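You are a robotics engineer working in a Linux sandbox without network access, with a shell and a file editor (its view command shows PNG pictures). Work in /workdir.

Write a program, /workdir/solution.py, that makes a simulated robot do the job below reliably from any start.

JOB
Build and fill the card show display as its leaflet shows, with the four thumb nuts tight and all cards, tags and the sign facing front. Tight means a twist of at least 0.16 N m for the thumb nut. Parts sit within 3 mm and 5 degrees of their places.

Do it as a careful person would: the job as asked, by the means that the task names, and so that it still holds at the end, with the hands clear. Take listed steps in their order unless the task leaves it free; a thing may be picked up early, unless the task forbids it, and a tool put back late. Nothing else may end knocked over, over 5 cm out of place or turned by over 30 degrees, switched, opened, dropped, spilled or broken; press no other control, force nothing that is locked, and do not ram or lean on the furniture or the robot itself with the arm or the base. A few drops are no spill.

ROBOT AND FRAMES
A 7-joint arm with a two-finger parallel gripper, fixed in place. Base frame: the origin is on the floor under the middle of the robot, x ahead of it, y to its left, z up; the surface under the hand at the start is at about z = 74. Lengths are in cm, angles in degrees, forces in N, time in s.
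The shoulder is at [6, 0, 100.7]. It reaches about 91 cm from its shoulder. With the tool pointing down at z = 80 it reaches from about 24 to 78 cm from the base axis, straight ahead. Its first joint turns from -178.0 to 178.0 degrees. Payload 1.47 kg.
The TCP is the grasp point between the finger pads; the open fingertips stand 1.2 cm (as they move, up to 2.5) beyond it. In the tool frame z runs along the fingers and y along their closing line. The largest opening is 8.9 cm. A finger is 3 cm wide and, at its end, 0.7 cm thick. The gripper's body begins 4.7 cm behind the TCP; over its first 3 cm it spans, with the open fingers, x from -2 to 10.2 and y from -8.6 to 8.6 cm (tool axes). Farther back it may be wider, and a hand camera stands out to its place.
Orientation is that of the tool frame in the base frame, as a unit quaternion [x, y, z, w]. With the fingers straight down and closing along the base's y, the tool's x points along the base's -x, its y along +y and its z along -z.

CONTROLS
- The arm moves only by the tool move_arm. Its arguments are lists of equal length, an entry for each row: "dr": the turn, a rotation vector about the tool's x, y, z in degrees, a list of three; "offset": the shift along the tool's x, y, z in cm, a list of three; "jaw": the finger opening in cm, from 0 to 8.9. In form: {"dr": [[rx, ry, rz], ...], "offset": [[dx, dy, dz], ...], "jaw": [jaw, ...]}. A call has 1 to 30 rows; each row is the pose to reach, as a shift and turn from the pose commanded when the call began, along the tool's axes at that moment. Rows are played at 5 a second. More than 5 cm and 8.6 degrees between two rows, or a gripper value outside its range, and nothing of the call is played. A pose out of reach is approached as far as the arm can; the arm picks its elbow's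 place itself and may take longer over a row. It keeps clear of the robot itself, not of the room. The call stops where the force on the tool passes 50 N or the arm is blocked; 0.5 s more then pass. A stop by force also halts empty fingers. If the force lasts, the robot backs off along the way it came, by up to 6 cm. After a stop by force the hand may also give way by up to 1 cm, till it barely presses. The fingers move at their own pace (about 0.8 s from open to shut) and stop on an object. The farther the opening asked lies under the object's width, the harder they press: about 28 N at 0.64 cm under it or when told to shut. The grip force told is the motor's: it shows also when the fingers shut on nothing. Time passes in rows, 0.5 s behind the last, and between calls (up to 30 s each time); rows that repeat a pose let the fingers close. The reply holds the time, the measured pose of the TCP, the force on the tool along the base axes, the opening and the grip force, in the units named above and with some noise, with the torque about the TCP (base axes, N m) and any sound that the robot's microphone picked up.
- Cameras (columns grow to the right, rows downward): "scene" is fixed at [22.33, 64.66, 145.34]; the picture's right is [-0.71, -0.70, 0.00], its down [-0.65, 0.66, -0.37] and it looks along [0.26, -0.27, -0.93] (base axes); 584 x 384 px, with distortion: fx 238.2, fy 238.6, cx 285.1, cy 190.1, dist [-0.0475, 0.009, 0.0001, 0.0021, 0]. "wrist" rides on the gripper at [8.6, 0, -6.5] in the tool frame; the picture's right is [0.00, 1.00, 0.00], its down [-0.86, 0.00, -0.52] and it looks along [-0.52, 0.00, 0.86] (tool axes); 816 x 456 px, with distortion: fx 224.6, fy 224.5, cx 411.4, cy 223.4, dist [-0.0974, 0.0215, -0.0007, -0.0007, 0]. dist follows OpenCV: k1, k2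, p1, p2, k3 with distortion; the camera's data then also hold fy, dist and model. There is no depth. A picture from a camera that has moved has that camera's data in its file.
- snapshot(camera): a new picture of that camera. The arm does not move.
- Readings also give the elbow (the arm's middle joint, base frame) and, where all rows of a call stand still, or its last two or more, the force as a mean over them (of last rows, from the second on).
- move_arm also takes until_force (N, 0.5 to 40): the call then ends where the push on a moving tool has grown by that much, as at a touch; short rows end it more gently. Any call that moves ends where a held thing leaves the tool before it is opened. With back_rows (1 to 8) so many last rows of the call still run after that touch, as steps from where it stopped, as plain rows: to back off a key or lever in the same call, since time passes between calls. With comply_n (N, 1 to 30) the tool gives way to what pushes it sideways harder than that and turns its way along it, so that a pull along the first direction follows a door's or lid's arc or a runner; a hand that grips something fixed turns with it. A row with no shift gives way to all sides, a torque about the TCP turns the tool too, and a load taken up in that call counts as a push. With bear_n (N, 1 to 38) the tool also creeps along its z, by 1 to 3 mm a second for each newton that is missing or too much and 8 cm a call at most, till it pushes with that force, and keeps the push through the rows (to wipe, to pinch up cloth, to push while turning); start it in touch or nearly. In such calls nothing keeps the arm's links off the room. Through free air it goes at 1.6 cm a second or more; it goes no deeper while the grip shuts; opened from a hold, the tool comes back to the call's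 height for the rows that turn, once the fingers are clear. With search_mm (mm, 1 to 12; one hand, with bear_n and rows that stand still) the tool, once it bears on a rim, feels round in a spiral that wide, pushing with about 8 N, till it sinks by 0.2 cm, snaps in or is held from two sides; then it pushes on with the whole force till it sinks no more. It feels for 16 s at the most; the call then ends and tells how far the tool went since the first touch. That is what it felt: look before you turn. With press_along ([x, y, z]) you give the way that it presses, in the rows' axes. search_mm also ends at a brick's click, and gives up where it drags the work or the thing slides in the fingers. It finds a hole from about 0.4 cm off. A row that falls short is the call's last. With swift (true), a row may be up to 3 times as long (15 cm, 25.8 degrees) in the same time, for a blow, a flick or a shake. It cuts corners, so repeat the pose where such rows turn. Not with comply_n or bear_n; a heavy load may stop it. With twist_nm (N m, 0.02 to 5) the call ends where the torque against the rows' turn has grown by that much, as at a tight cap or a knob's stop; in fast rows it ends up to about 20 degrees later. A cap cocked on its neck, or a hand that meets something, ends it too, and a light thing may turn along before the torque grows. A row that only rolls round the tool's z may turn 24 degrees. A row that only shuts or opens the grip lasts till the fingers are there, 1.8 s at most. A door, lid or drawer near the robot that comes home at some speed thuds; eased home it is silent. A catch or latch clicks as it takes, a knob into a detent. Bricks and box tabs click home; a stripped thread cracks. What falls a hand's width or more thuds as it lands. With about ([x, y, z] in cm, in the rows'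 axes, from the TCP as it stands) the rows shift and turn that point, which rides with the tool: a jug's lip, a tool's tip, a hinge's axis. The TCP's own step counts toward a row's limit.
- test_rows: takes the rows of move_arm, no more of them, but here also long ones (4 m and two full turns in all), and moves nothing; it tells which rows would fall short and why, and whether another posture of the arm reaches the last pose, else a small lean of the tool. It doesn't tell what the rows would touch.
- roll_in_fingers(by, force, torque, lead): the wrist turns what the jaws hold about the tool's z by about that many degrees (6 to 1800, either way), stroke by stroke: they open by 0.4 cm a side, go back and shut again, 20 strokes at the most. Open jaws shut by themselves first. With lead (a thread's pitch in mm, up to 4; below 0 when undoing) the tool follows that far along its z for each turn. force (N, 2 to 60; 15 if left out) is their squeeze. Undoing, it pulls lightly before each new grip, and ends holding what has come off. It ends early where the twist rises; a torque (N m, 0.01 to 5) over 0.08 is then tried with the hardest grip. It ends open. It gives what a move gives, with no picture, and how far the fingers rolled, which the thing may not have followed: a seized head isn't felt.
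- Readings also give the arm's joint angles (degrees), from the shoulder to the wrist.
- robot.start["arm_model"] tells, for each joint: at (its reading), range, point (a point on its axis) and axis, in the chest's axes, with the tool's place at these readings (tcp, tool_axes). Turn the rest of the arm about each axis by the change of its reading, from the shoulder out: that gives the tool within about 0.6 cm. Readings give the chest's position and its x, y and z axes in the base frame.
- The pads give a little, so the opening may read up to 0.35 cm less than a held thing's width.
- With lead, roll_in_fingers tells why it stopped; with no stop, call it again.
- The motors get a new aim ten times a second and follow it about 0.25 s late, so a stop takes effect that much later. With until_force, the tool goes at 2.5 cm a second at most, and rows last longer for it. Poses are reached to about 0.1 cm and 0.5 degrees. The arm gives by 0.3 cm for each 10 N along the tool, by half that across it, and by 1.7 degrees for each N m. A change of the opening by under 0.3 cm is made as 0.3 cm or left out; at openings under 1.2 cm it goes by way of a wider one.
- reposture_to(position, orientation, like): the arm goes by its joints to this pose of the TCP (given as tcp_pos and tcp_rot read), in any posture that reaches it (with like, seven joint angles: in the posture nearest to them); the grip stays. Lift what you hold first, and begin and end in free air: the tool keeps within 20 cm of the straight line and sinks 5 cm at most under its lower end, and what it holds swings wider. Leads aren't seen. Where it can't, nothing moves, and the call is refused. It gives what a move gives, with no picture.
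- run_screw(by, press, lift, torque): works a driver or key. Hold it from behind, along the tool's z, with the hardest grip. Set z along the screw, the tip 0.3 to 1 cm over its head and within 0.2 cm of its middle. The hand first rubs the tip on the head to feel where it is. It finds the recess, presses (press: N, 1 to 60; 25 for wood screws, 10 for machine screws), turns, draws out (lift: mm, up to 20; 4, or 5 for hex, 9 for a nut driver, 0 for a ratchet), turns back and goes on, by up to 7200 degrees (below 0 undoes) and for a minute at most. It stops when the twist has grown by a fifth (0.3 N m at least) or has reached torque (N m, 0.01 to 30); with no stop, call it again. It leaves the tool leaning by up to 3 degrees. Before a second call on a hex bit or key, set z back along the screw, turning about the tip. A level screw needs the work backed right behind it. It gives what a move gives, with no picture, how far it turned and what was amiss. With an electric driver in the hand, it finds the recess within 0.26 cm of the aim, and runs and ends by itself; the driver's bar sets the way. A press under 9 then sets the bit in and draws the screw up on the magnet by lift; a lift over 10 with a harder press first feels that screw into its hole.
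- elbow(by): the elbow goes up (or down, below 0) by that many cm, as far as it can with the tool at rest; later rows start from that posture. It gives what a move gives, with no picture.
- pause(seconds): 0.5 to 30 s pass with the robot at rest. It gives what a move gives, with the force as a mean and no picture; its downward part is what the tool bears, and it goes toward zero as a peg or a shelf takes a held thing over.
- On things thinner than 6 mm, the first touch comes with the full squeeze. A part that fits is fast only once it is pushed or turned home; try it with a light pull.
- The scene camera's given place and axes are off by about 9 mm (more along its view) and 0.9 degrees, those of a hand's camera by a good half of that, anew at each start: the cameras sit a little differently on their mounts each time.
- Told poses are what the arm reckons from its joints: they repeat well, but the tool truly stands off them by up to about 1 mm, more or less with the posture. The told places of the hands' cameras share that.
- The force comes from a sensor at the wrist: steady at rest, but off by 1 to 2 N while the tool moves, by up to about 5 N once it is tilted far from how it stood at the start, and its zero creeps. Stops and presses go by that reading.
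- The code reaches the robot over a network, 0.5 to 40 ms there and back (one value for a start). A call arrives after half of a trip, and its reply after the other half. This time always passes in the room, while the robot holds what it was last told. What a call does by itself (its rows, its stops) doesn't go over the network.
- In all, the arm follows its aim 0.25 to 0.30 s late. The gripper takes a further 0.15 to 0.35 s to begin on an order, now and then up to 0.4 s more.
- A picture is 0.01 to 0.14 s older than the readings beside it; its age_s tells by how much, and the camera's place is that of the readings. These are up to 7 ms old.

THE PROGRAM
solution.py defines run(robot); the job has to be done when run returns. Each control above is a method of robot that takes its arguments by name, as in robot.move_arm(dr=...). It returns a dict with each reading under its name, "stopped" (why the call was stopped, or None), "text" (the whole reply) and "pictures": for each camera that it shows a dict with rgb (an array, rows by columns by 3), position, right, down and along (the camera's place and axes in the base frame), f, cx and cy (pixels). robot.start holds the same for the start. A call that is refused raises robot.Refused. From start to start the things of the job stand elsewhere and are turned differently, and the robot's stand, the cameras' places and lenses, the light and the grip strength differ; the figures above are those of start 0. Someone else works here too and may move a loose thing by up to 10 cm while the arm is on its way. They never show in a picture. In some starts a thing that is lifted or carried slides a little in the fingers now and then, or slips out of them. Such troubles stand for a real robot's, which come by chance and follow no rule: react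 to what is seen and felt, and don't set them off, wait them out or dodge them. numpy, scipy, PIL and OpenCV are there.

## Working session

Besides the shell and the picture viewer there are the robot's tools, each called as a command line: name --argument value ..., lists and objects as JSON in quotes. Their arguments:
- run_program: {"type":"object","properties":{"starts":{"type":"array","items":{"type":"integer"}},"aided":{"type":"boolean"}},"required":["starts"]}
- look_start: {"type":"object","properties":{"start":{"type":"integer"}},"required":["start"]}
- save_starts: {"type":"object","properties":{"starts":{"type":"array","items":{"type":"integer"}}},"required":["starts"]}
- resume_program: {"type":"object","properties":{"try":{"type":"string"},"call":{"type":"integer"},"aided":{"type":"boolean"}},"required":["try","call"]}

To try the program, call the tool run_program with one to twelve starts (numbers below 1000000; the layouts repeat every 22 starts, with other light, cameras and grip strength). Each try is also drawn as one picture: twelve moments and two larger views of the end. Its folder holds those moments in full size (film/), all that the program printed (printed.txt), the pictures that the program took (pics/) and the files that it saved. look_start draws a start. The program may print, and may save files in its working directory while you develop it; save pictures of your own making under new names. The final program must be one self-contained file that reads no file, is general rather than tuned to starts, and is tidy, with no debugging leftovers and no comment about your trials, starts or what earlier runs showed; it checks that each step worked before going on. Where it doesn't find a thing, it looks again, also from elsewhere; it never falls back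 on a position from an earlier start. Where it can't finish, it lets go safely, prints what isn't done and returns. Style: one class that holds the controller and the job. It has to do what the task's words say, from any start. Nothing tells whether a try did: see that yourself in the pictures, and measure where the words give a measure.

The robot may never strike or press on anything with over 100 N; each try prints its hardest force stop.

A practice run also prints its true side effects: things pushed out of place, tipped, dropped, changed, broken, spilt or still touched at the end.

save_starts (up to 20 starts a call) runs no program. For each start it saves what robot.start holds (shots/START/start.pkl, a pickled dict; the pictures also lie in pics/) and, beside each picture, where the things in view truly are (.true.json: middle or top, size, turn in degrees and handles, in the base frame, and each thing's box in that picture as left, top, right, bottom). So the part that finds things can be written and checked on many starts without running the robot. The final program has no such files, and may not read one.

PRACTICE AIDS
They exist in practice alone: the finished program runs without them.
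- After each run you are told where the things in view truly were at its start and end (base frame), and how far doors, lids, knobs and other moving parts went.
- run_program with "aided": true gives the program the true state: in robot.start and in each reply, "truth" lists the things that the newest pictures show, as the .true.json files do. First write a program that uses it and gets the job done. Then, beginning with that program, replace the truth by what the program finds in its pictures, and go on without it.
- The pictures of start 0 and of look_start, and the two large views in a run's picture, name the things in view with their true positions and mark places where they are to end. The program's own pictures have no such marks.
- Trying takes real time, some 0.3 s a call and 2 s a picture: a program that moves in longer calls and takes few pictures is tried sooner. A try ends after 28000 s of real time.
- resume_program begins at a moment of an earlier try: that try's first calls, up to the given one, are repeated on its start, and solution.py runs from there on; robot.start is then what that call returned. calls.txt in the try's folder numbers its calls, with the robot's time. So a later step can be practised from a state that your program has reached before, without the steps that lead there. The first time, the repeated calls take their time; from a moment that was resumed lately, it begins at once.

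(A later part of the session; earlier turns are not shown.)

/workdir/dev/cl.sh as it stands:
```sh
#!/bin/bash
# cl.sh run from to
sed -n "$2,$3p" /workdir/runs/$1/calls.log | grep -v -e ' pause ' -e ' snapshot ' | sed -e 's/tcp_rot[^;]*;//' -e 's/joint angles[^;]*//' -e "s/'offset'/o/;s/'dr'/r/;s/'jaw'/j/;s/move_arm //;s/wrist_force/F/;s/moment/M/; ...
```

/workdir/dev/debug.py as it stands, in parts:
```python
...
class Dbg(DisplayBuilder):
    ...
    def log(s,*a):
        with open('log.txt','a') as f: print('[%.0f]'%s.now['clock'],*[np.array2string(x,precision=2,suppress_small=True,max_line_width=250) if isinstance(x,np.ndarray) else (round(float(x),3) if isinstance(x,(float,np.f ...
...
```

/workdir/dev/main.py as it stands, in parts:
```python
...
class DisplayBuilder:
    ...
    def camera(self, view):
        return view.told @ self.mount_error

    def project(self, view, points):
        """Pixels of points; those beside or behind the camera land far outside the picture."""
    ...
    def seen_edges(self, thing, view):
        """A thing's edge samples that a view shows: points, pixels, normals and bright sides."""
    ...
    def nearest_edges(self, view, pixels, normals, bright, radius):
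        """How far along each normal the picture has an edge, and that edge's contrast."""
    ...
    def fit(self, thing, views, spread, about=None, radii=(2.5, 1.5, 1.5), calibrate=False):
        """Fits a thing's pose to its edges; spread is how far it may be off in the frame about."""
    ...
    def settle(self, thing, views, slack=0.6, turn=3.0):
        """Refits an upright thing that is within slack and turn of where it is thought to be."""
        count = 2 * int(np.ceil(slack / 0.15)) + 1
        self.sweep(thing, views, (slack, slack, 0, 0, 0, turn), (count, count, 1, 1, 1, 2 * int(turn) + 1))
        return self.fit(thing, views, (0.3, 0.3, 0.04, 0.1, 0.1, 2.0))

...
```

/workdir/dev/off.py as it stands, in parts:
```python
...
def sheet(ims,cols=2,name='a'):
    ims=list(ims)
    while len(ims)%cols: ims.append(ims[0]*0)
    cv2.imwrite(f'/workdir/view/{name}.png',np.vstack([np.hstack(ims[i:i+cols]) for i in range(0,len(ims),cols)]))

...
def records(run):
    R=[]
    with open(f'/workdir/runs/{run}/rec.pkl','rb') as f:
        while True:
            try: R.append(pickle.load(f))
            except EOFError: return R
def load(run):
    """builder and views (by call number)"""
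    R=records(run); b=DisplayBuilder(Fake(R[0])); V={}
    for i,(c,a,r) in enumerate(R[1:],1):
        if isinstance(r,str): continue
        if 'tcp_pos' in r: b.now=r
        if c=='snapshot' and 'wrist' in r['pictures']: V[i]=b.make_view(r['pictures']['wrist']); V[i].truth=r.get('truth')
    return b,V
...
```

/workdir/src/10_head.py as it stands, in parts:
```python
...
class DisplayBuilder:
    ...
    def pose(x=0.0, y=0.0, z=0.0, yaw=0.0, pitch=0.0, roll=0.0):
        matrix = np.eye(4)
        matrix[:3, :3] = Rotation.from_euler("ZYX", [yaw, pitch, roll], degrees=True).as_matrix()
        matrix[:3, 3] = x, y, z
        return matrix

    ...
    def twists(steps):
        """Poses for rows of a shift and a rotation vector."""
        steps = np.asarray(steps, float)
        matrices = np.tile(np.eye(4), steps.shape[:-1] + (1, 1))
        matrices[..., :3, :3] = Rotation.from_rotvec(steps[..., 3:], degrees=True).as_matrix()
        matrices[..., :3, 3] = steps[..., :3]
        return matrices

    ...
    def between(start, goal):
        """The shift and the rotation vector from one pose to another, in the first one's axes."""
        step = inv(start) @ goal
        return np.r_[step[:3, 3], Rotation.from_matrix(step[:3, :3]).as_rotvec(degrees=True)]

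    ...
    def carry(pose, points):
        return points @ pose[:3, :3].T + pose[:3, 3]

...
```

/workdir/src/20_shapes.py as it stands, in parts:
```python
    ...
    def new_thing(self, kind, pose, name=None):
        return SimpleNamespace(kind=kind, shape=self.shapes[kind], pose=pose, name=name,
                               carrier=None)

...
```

```bash
cd /workdir; cat >> dev/off.py <<'E'
def tr(run,name,lo=0,hi=9999):
    last=None
    for i,x in enumerate(records(run)[1:],1):
        r=x[2]
        if lo<=i<=hi and not isinstance(r,str) and r.get('truth'):
            t=[(t['centre'],t['yaw'],t['tilt']) for t in r['truth'] if name in t['name']]
            if t!=last: print(i,x[0],r.get('clock'),r.get('tcp_pos'),t)
            last=t
E
cat > dev/t.py <<'E'
from off import *
tr('011_start8','sign',225,262)
for run in ('011_start0','011_start2','011_start8'):
    R=records(run); T={}
    for x in R[1:]:
        if not isinstance(x[2],str):
            for t in x[2].get('truth') or []: T[t['name']]=t
    print([(k[:8],t['tilt']) for k,t in T.items() if t['tilt']])
b,V=load('011_start8'); k=list(V); b2,V2=load('011_start2'); k2=list(V2); print(k[-4:],k2[-16:])
def crop(v,x0=308,y0=130,w=200,h=220): return cv2.resize(np.clip(v.image[y0:y0+h,x0:x0+w,::-1],0,255).astype(np.uint8),(400,440),interpolation=cv2.INTER_CUBIC)
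sheet([crop(V[i]) for i in k[-3:]]+[crop(V2[i]) for i in k2[-11:-2]],4)
E
python3 dev/t.py
```

```text
225 move_arm 364.1 [39.93, 5.49, 80.78] [([54.0, 31.0, 76.4], -90.0, 0)]
236 move_arm 381.5 [53.93, 31.32, 79.35] [([53.9, 31.0, 76.4], -90.0, 0)]
237 move_arm 383.6 [53.99, 31.35, 81.3] [([54.0, 31.0, 77.6], -90.0, 1)]
238 move_arm 388.4 [36.11, 5.85, 88.71] [([36.2, 5.5, 85.0], -89.0, 1)]
241 move_arm 391.0 [36.3, 5.93, 81.85] [([36.4, 5.5, 78.1], -89.0, 1)]
242 pause 392.1 [36.28, 5.89, 81.93] [([36.3, 5.5, 78.2], -89.0, 1)]
244 move_arm 393.1 [36.32, 5.89, 81.06] [([36.4, 5.5, 77.3], -89.0, 0)]
245 move_arm 395.1 [36.33, 5.91, 80.45] [([36.4, 5.5, 76.7], -90.0, 0)]
246 move_arm 396.0 [36.26, 5.9, 81.08] [([36.3, 5.5, 77.3], -90.0, 0)]
247 move_arm 398.1 [36.34, 5.9, 80.46] [([36.3, 5.5, 76.7], -90.0, 1)]
248 move_arm 399.1 [36.27, 5.78, 81.08] [([36.3, 5.4, 77.3], -90.0, 0)]
249 move_arm 401.3 [36.3, 5.78, 80.46] [([36.3, 5.4, 76.7], -90.0, 1)]
250 move_arm 402.2 [36.31, 5.91, 81.0] [([36.3, 5.5, 77.3], -89.0, 1)]
251 move_arm 403.1 [36.28, 5.94, 81.03] [([36.3, 5.5, 77.3], -90.0, 0)]
252 move_arm 405.3 [36.29, 5.92, 80.45] [([36.3, 5.5, 76.7], -90.0, 1)]
253 move_arm 406.2 [36.36, 5.93, 81.02] [([36.4, 5.6, 77.3], -89.0, 1)]
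254 move_arm 408.2 [36.4, 5.93, 80.45] [([36.4, 5.6, 76.7], -90.0, 1)]
255 move_arm 409.1 [36.27, 5.86, 81.05] [([36.3, 5.5, 77.3], -89.0, 0)]
256 move_arm 411.1 [36.25, 5.87, 80.45] [([36.3, 5.5, 76.7], -90.0, 0)]
257 move_arm 412.0 [36.24, 5.75, 81.03] [([36.3, 5.4, 77.3], -90.0, 1)]
261 move_arm 416.8 [36.35, 5.77, 80.5] [([36.4, 5.4, 76.7], -90.0, 1)]
262 move_arm 417.8 [36.29, 5.89, 81.01] [([36.3, 5.5, 77.3], -90.0, 1)]
[('yellow c', 1), ('green ca', 3), ('white pr', 3), ('pink pri', 6)]
[('white pr', 23), ('teal pri', 6)]
[('pink pri', 6), ('display ', 2)]
[230, 233, 240, 243] [145, 149, 160, 163, 170, 173, 181, 184, 224, 227, 238, 241, 247, 250, 256, 259]
```

View /workdir/view/a.png

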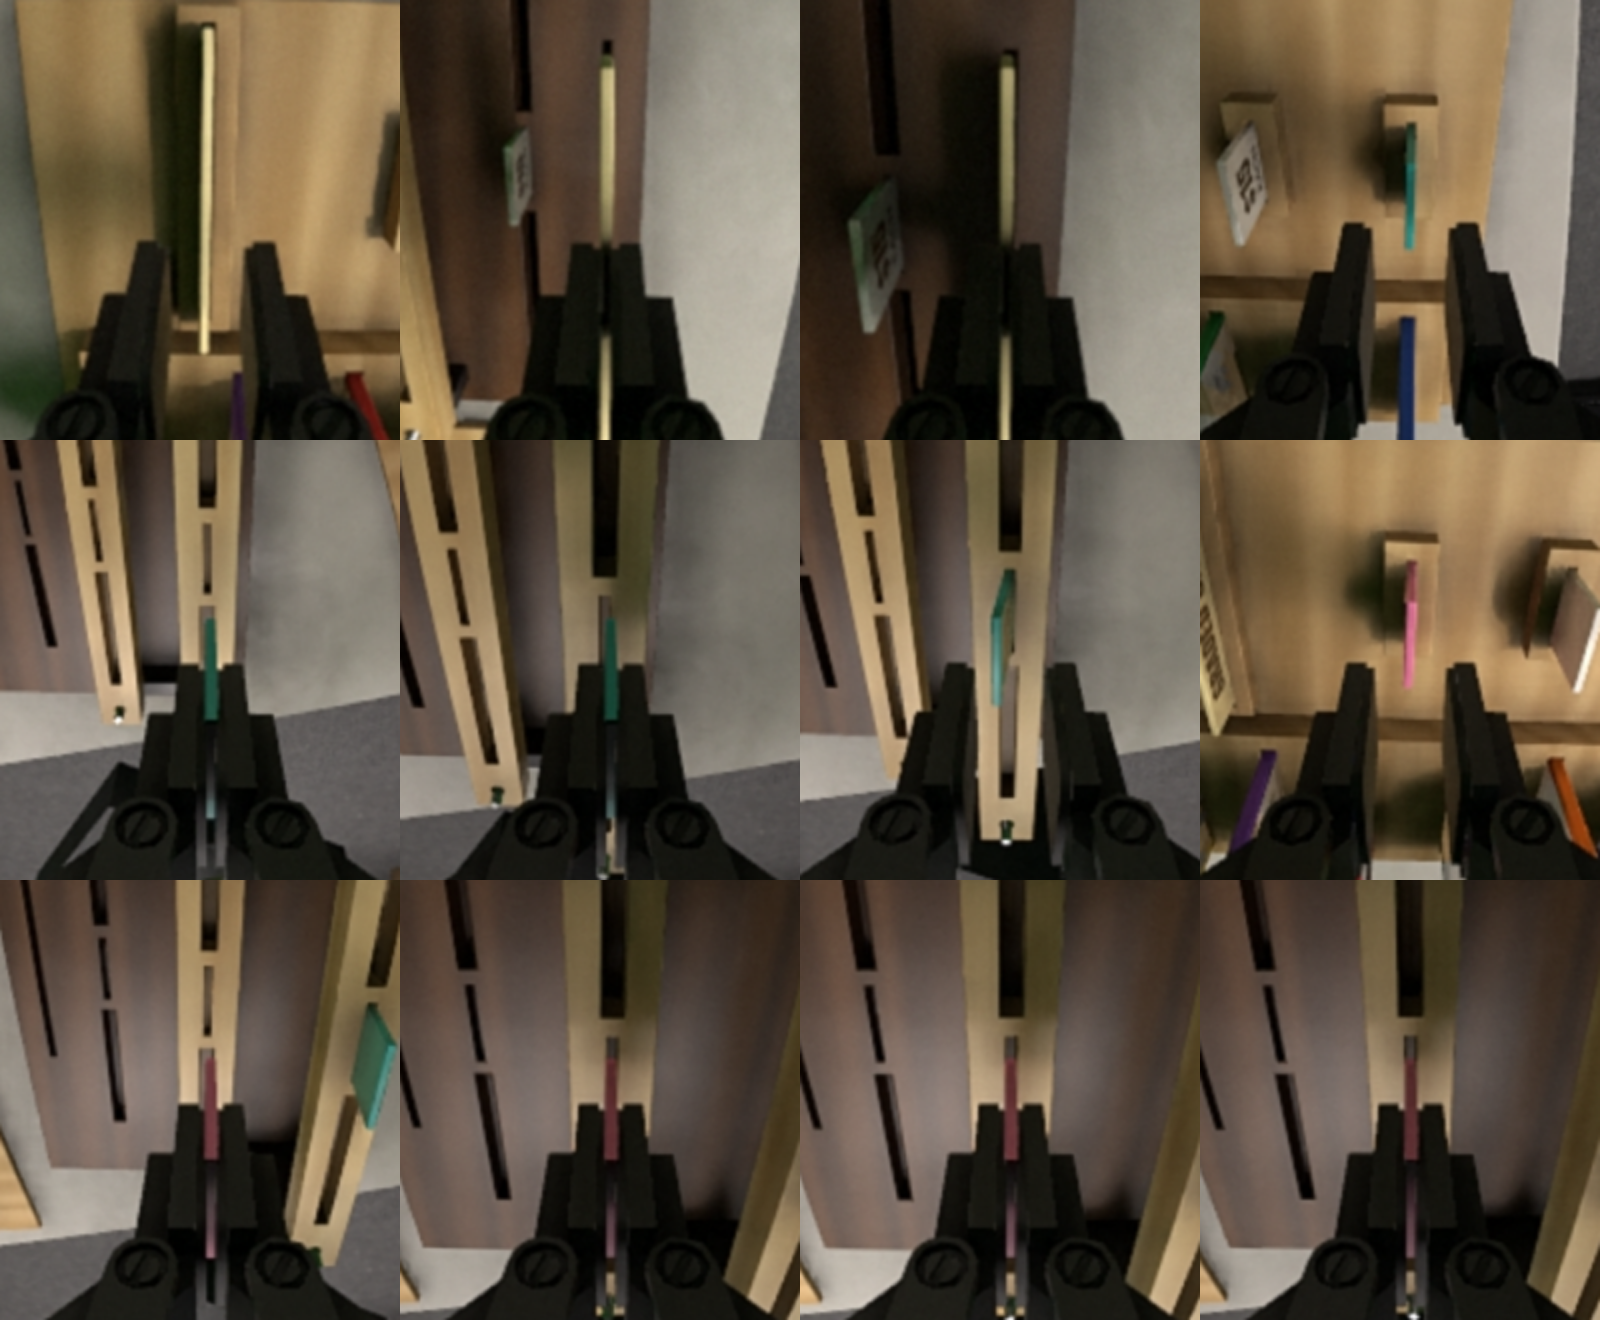

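```bash
cd /workdir; cat > dev/t.py <<'E'
from off import *
for run in ('011_start0','011_start2','011_start8'):
    R=records(run); last={}
    for i,x in enumerate(R[1:],1):
        r=x[2]
        if isinstance(r,str): continue
        for t in r.get('truth') or []:
            n=t['name']
            if ('tag' in n or 'card slab' in n or 'sign' in n) and abs(t['tilt']-last.get(n,0))>=2:
                a=x[1]; print(run,i,x[0],r.get('clock'),n,last.get(n,0),'->',t['tilt'],t['centre'],'jaw',a.get('jaw',[None])[-1],'prevF',R[i-1][2].get('wrist_force'),R[i-1][2].get('moment')); last[n]=t['tilt']
E
python3 dev/t.py; bash dev/cl.sh 011_start2 238 256 250
```

```text
011_start0 223 move_arm 351.8 pink price tag 0 -> 4 [41.1, 40.1, 81.7] jaw 1.8 prevF [-0.1, 0.7, 0.0] [-0.12, 0.0, -0.01]
011_start0 246 move_arm 384.6 white price tag 0 -> 3 [36.0, 38.3, 77.3] jaw 1.8 prevF [-0.1, 0.5, -0.2] [-0.09, -0.02, 0.0]
011_start0 246 move_arm 384.6 pink price tag 4 -> 6 [41.5, 40.3, 81.7] jaw 1.8 prevF [-0.1, 0.5, -0.2] [-0.09, -0.02, 0.0]
011_start0 320 move_arm 492.6 red card slab 0 -> 2 [33.8, 44.1, 83.3] jaw 0.0 prevF [0.3, 1.6, -0.4] [0.01, -0.02, 0.0]
011_start0 330 move_arm 506.4 red card slab 2 -> 4 [33.5, 44.4, 81.4] jaw 1.8 prevF [0.8, 0.5, 0.7] [0.01, -0.02, -0.01]
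011_start0 331 move_arm 508.0 red card slab 4 -> 0 [34.0, 44.5, 81.4] jaw 1.8 prevF [0.9, 0.3, 0.1] [-0.03, 0.12, 0.01]
011_start0 358 move_arm 549.1 green card slab 0 -> 2 [39.0, 46.3, 85.8] jaw 1.8 prevF [0.0, 0.5, 0.8] [-0.14, -0.03, 0.0]
011_start2 221 move_arm 337.1 teal price tag 0 -> 6 [49.4, 29.6, 85.7] jaw 1.8 prevF [-0.1, -0.2, 0.2] [0.02, 0.02, 0.0]
011_start2 235 move_arm 355.4 red card slab 0 -> 6 [20.7, 60.6, 82.2] jaw 0.0 prevF [0.4, 0.9, -0.5] [0.03, -0.02, -0.62]
011_start2 235 move_arm 355.4 blue card slab 0 -> 6 [9.7, 52.3, 82.2] jaw 0.0 prevF [0.4, 0.9, -0.5] [0.03, -0.02, -0.62]
011_start2 235 move_arm 355.4 yellow card slab 0 -> 6 [28.1, 66.1, 82.2] jaw 0.0 prevF [0.4, 0.9, -0.5] [0.03, -0.02, -0.62]
011_start2 235 move_arm 355.4 green card slab 0 -> 6 [17.0, 57.8, 82.2] jaw 0.0 prevF [0.4, 0.9, -0.5] [0.03, -0.02, -0.62]
011_start2 235 move_arm 355.4 purple card slab 0 -> 6 [24.4, 63.3, 82.2] jaw 0.0 prevF [0.4, 0.9, -0.5] [0.03, -0.02, -0.62]
011_start2 235 move_arm 355.4 orange card slab 0 -> 6 [13.3, 55.0, 82.2] jaw 0.0 prevF [0.4, 0.9, -0.5] [0.03, -0.02, -0.62]
011_start2 235 move_arm 355.4 white price tag 0 -> 6 [21.9, 45.9, 78.8] jaw 0.0 prevF [0.4, 0.9, -0.5] [0.03, -0.02, -0.62]
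011_start2 235 move_arm 355.4 display sign 0 -> 6 [33.0, 54.4, 78.2] jaw 0.0 prevF [0.4, 0.9, -0.5] [0.03, -0.02, -0.62]
011_start2 236 move_arm 359.9 red card slab 6 -> 0 [21.4, 59.3, 81.7] jaw 0.0 prevF [-0.6, 3.1, -5.7] [0.07, -0.02, -0.53]
011_start2 236 move_arm 359.9 blue card slab 6 -> 0 [10.6, 50.9, 81.7] jaw 0.0 prevF [-0.6, 3.1, -5.7] [0.07, -0.02, -0.53]
011_start2 236 move_arm 359.9 yellow card slab 6 -> 0 [28.7, 64.9, 81.7] jaw 0.0 prevF [-0.6, 3.1, -5.7] [0.07, -0.02, -0.53]
011_start2 236 move_arm 359.9 green card slab 6 -> 0 [17.8, 56.5, 81.7] jaw 0.0 prevF [-0.6, 3.1, -5.7] [0.07, -0.02, -0.53]
011_start2 236 move_arm 359.9 purple card slab 6 -> 0 [25.1, 62.1, 81.7] jaw 0.0 prevF [-0.6, 3.1, -5.7] [0.07, -0.02, -0.53]
011_start2 236 move_arm 359.9 orange card slab 6 -> 0 [14.2, 53.7, 81.7] jaw 0.0 prevF [-0.6, 3.1, -5.7] [0.07, -0.02, -0.53]
011_start2 236 move_arm 359.9 white price tag 6 -> 23 [22.4, 45.3, 77.5] jaw 0.0 prevF [-0.6, 3.1, -5.7] [0.07, -0.02, -0.53]
011_start2 236 move_arm 359.9 display sign 6 -> 0 [33.6, 53.6, 76.4] jaw 0.0 prevF [-0.6, 3.1, -5.7] [0.07, -0.02, -0.53]
011_start8 227 move_arm 368.8 pink price tag 0 -> 8 [45.9, 5.5, 81.7] jaw 1.8 prevF [0.3, 0.0, 0.7] [0.02, 0.05, 0.01]
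011_start8 228 move_arm 370.3 pink price tag 8 -> 6 [45.9, 5.5, 81.7] jaw 1.8 prevF [-0.1, -0.1, 0.4] [0.01, 0.02, 0.01]
011_start8 268 move_arm 424.4 display sign 0 -> 3 [36.4, 5.5, 77.3] jaw 0.0 prevF [-1.1, 0.0, 0.2] [0.04, 0.08, 0.07]
011_start8 272 move_arm 429.2 display sign 3 -> 1 [36.3, 5.6, 77.3] jaw 0.0 prevF [-0.3, 0.2, 1.0] [0.04, 0.02, 0.03]
011_start8 282 move_arm 441.6 display sign 1 -> 3 [36.4, 5.6, 76.7] jaw 0.0 prevF [-1.2, -2.1, 0.1] [-0.02, 0.07, 0.07]
011_start8 284 move_arm 443.4 display sign 3 -> 1 [36.3, 5.4, 77.3] jaw 0.0 prevF [-0.2, 2.8, -0.2] [0.16, 0.0, 0.01]
011_start8 287 move_arm 447.5 display sign 1 -> 3 [36.4, 5.4, 76.7] jaw 0.0 prevF [-0.2, 6.6, 1.0] [0.22, 0.01, 0.01]
011_start8 289 move_arm 449.6 display sign 3 -> 1 [36.3, 5.6, 77.3] jaw 0.0 prevF [-0.6, -3.4, 0.9] [-0.18, 0.09, 0.05]
239 follow {o: (5, [0.08, -0.05, 6.84]), r: (5, [0.08, -0.2, 0.27]), j: (5, 0.0)} | t: 362.5 ; p: [46.39, 34.64, 86.22] ;  F: [-0.1, -0.5, -0.4] ; M: [0.07, -0.02, 0.0] ; w: 0.29 ; ff: 24.8 ; 
242 follow {o: (2, [0.03, 0.0, 0.04]), r: (2, [-0.05, -0.17, 0.64]), j: (2, 0.0)} | t: 364.5 ; p: [46.41, 34.63, 86.24] ;  F: [0.0, -0.2, -0.3] ; M: [0.02, 0.0, 0.0] ; w: 0.29 ; ff: 24.7 ; 
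243 follow {o: (2, [-0.02, 0.01, 0.03]), r: (2, [0.03, -0.1, 0.06]), j: (2, 0.0)} | t: 365.4 ; p: [46.45, 34.66, 86.16] ;  F: [0.0, -0.2, -0.2] ; M: [0.03, 0.01, 0.0] ; w: 0.29 ; ff: 24.2 ; 
244 follow {o: (2, [-0.03, 0.02, 0.0]), r: (2, [0.02, 0.1, 0.06]), j: (2, 0.0)} | t: 366.3 ; p: [46.49, 34.55, 86.15] ;  F: [0.1, -0.1, -0.3] ; M: [0.01, 0.02, 0.0] ; w: 0.29 ; ff: 25.0 ; 
245 follow {o: (2, [-0.03, -0.02, -0.0]), r: (2, [0.02, 0.1, 0.06]), j: (2, 0.0)} | t: 367.2 ; p: [46.38, 34.61, 86.24] ;  F: [0.0, -0.3, -0.4] ; M: [0.05, 0.0, 0.0] ; w: 0.29 ; ff: 25.1 ; 
248 follow {o: (2, [0.01, -0.02, 0.02]), r: (2, [-0.2, -0.21, 0.59]), j: (2, 0.0)} | t: 369.2 ; p: [46.4, 34.63, 86.23] ;  F: [-0.1, -0.3, -0.4] ; M: [0.04, -0.01, 0.0] ; w: 0.29 ; ff: 25.0 ; 
251 follow {o: (2, [-0.01, 0.01, 0.87]), r: (2, [-0.2, 0.05, 0.2]), j: (2, 0.0)} | t: 371.2 ; p: [46.34, 34.59, 85.31] ;  F: [-0.1, -0.1, -0.3] ; M: [0.02, -0.01, 0.01] ; w: 0.29 ; ff: 24.6 ; 
252 follow {o: (23, [0.02, -0.02, 2.6]), r: (23, [0.0, 0.0, -0.0]), j: (23, 0.0), 'until_force': 4.0} | t: 374.6 ; p: [46.41, 34.62, 83.97] ;  F: [0.1, -0.3, 0.1] ; M: [0.03, 0.03, 0.01] ; w: 0.29 ; ff: 24.6 ; ; stopped in row 14: the force on the to
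253 set_jaw {o: (2, [0.0, 0.0, 0.0]), r: (2, [0.0, 0.0, 0.0]), j: (2, 1.8)} | t: 375.9 ; p: [46.41, 34.62, 83.97] ;  F: [0.1, -0.3, -0.2] ; mean force: [0.16, -0.24, -0.19] ; M: [0.04, 0.02, 0.0] ; w: 1.79 ; ff: 0.1 ; 
254 follow {o: (5, [0.0, 0.0, -4.0]), r: (5, [-0.0, -0.0, -0.0]), j: (5, 1.8)} | t: 377.4 ; p: [46.38, 34.61, 87.97] ;  F: [-0.2, -0.2, -0.4] ; M: [0.03, -0.02, 0.0] ; w: 1.79 ; ff: 0.1 ; 
```

```bash
cd /workdir; grep -h calibrate runs/011_start{0,2,8}/log.txt; cat > dev/t.py <<'E'
from off import *
import re
for run in ('011_start0','011_start8'):
    b,V=load(run); k=list(V)
    l=[x for x in open(f'/workdir/runs/{run}/log.txt') if 'calibrate' in x][0]; g=re.findall(r'\[([^\]]*)\]',l)
    b.mount_error=b.twists([float(x) for x in g[2].split()]); P=[float(x) for x in g[3].split()]
    tp=[t for t in b.robot.start['truth'] if 'plinth' in t['name']][0]
    for i in k[3:19]:
        v=V[i]; t=b.new_thing('plinth',b.pose(*P,tp['yaw'])); b.settle(t,[v],.3,1); 
        s=b.fit(t,[v],(.5,.5,.5,.5,.5,1),radii=(2.5,1.5,1.5,1.5)); n=len(b.seen_edges(t,v)[0])
        print(run,i,n,round(s,2),np.round(b.between(b.pose(*P[:2],74,tp['yaw']),t.pose),2),'cam',np.round(b.camera(v)[:3,3]-t.pose[:3,3],0))
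E
python3 dev/t.py
```

```text
[51] calibrate [0.98 0.93 1.   1.  ] [-0.21  0.2  -0.33  0.17  0.04 -0.28] [40.04 39.79 73.94]
[51] calibrate [1.   0.97 0.99 0.95] [-0.07  0.67 -0.07 -0.2  -0.01 -0.52] [45.85 35.47 74.01]
[50] calibrate [1.   1.   0.99 1.  ] [-0.02  0.34  0.73  0.41  0.07 -0.86] [44.46  5.55 73.91]
011_start0 15 322 0.98 [-0.    0.   -0.07  0.18  0.06  0.25] cam [ 2. -6. 23.]
011_start0 18 343 0.94 [ 0.02  0.   -0.06  0.08  0.17  0.22] cam [11.  1. 18.]
011_start0 21 319 1.0 [-0.01  0.   -0.08  0.17  0.02  0.16] cam [-0. -1. 27.]
011_start0 24 313 0.99 [-0.03 -0.01 -0.09 -0.02  0.02  0.19] cam [-8.  1. 21.]
011_start0 28 380 0.97 [-0.02  0.17 -0.18 -0.03  0.06  0.24] cam [-9. 28. 32.]
011_start0 31 373 0.8 [ 0.01  0.1  -0.21  0.01  0.06  0.17] cam [-29.  32.  32.]
011_start0 35 398 0.84 [ 0.01 -0.09 -0.07  0.01  0.06  0.19] cam [ 33. -27.  32.]
011_start0 38 310 0.84 [ 0.03 -0.12 -0.05  0.02 -0.03  0.29] cam [26. -8. 32.]
011_start0 41 342 0.88 [-0.1  -0.24 -0.12 -0.39  0.27  0.14] cam [ 27. -15.  24.]
011_start0 48 344 0.88 [ 0.02  0.09 -0.11  0.03  0.22  0.2 ] cam [11. 17. 24.]
011_start0 51 299 0.8 [ 0.05  0.06 -0.07  0.    0.13  0.3 ] cam [11. 17. 17.]
011_start0 73 322 0.89 [ 0.02  0.07 -0.13 -0.01  0.14  0.26] cam [11. 17. 21.]
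011_start0 76 368 0.83 [ 0.05 -0.09 -0.01 -0.01  0.23  0.12] cam [34. -7. 25.]
011_start0 85 305 0.78 [-0.01 -0.03 -0.09 -0.1   0.43  0.28] cam [17. -8. 25.]
011_start0 88 267 0.76 [ 0.03 -0.09 -0.05  0.02  0.34  0.16] cam [17. -7. 18.]
011_start0 123 293 0.8 [ 0.   -0.04 -0.03  0.02  0.18  0.17] cam [16. -8. 23.]
011_start8 14 341 1.0 [ 0.01 -0.01 -0.09 -0.04  0.07 -0.04] cam [-3. -5. 22.]
011_start8 17 306 1.0 [ 0.    0.01 -0.09  0.06 -0.   -0.03] cam [ 8. -6. 18.]
011_start8 20 322 0.99 [-0.03 -0.01 -0.08  0.19 -0.19 -0.07] cam [-0. -1. 26.]
011_start8 23 325 0.99 [ 0.01  0.01 -0.11  0.12  0.01 -0.02] cam [-5.  6. 20.]
011_start8 27 392 0.97 [ 0.14  0.22 -0.18 -0.05 -0.25  0.04] cam [11. 27. 31.]
011_start8 30 326 0.88 [ 0.02  0.2  -0.17  0.08  0.08 -0.13] cam [-2. 41. 31.]
011_start8 34 351 0.9 [-0.08 -0.24 -0.1  -0.1   0.14 -0.06] cam [ -2. -44.  31.]
011_start8 37 322 0.95 [-0.04 -0.24 -0.14 -0.09 -0.07 -0.05] cam [  9. -28.  31.]
011_start8 40 386 0.88 [-0.11 -0.3  -0.18 -0.19  0.2  -0.05] cam [ 17. -31.  23.]
011_start8 49 338 0.95 [ 0.05  0.11 -0.11  0.08  0.03 -0.02] cam [14. 13. 23.]
011_start8 52 312 0.76 [ 0.12  0.1  -0.1   0.02 -0.01  0.06] cam [15. 13. 16.]
011_start8 71 337 0.85 [ 0.08  0.09 -0.12  0.02 -0.13  0.02] cam [15. 13. 21.]
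011_start8 74 266 0.89 [-0.31 -0.28 -0.22 -0.08  0.34 -0.12] cam [  3. -31.  23.]
011_start8 81 341 0.83 [ 0.02 -0.1  -0.09  0.04  0.08 -0.02] cam [ 15. -13.  23.]
011_start8 84 300 0.64 [ 0.03 -0.13 -0.07 -0.03  0.08 -0.05] cam [ 15. -13.  16.]
011_start8 113 342 0.77 [ 0.02 -0.1  -0.09  0.04  0.1  -0.01] cam [ 15. -13.  21.]
```

```bash
cd /workdir; cat > dev/ba.py <<'E'
from off import *
import re
from scipy.optimize import least_squares
for run in sys.argv[1:]:
    b,V=load(run); k=list(V)
    l=[x for x in open(f'/workdir/runs/{run}/log.txt') if 'calibrate' in x][0]; g=re.findall(r'\[([^\]]*)\]',l)
    m0=np.array([float(x) for x in g[2].split()]); b.mount_error=b.twists(m0); P=[float(x) for x in g[3].split()]
    tp=[t for t in b.robot.start['truth'] if 'plinth' in t['name']][0]; obs=[]
    f0=V[k[0]].focal.copy(); c0=V[k[0]].middle.copy(); d0=np.array(V[k[0]].dist,float)
    for i in k[:14]:
        v=V[i]; t=b.new_thing('plinth',b.pose(*P,tp['yaw'])); b.settle(t,[v],.45,1); b.fit(t,[v],(.5,.5,.5,.5,.5,1),radii=(2.5,1.5,1.5,1.5))
        pts,px,n,br=b.seen_edges(t,v)
        if len(pts)<50: continue
        o,c=b.nearest_edges(v,px,n,br,1.5); ok=(abs(o)<1.2)&(c>2*v.faint)
        obs.append((v,b.carry(inv(t.pose),pts[ok]),(px+o[:,None]*n)[ok],n[ok]))
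    def res(x):
        b.mount_error=b.twists(x[:6]); T=b.pose(*P[:2],74,tp['yaw'])@b.twists([x[6],x[7],x[8],0,0,x[9]]); out=[]
        for v,p,u,n in obs:
            v.focal=f0*(1+x[10]/100); v.dist=d0+[x[11]/100,0,0,0,0]; v.middle=c0+x[12:14]
            out.append(((b.project(v,b.carry(T,p))-u)*n).sum(1))
        return np.hstack(out)
    print(run,f0,c0,d0)
    for free in ([],[10],[10,11],[10,11,12,13]):
        idx=list(range(10))+free
        def f(y): x=np.zeros(14); x[idx]=y; return res(x)
        r=least_squares(f,np.r_[m0,np.zeros(len(idx)-6)],loss='soft_l1',f_scale=.3)
        print('  med %.3f'%np.median(abs(r.fun)),r.x)
E
python3 dev/ba.py 011_start0 011_start8 011_start2
```

```text
011_start0 [224.6 224.5] [411.4 223.4] [-0.1   0.02 -0.   -0.    0.  ]
  med 0.241 [-0.23  0.2  -0.32  0.13  0.07 -0.03 -0.02  0.   -0.07 -0.01]
  med 0.240 [-0.23  0.19 -0.33  0.13  0.07 -0.03 -0.02  0.   -0.07 -0.01  0.05]
  med 0.239 [-0.23  0.18 -0.32  0.12  0.07 -0.03 -0.01  0.   -0.07 -0.01  0.08 -0.03]
  med 0.197 [-0.28  0.15 -0.28  0.34 -0.    0.01 -0.01 -0.   -0.08 -0.03 -0.04 -0.   -0.75 -1.22]
011_start8 [224.6 224.5] [411.4 223.4] [-0.1   0.02 -0.   -0.    0.  ]
  med 0.210 [ 0.05  0.33  0.74  0.38 -0.11 -0.48  0.    0.   -0.1  -0.46]
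  med 0.207 [ 0.05  0.32  0.73  0.35 -0.11 -0.48  0.    0.   -0.11 -0.46  0.12]
  med 0.208 [ 0.05  0.32  0.73  0.35 -0.11 -0.48  0.    0.   -0.11 -0.46  0.13 -0.01]
  med 0.187 [ 0.01  0.3   0.75  0.47 -0.14 -0.46  0.   -0.   -0.11 -0.47  0.02  0.03 -0.54 -0.69]
011_start2 [224.6 224.5] [411.4 223.4] [-0.1   0.02 -0.   -0.    0.  ]
  med 0.226 [-0.05  0.64 -0.06 -0.23 -0.06 -0.25  0.01 -0.    0.02  0.3 ]
  med 0.226 [-0.05  0.64 -0.06 -0.24 -0.06 -0.25  0.01 -0.    0.02  0.3   0.  ]
  med 0.226 [-0.05  0.64 -0.06 -0.24 -0.06 -0.25  0.01 -0.    0.02  0.3   0.01 -0.01]
  med 0.218 [-0.07  0.64 -0.05 -0.24 -0.09 -0.24  0.01 -0.    0.01  0.3  -0.02  0.01 -0.39  0.02]
```

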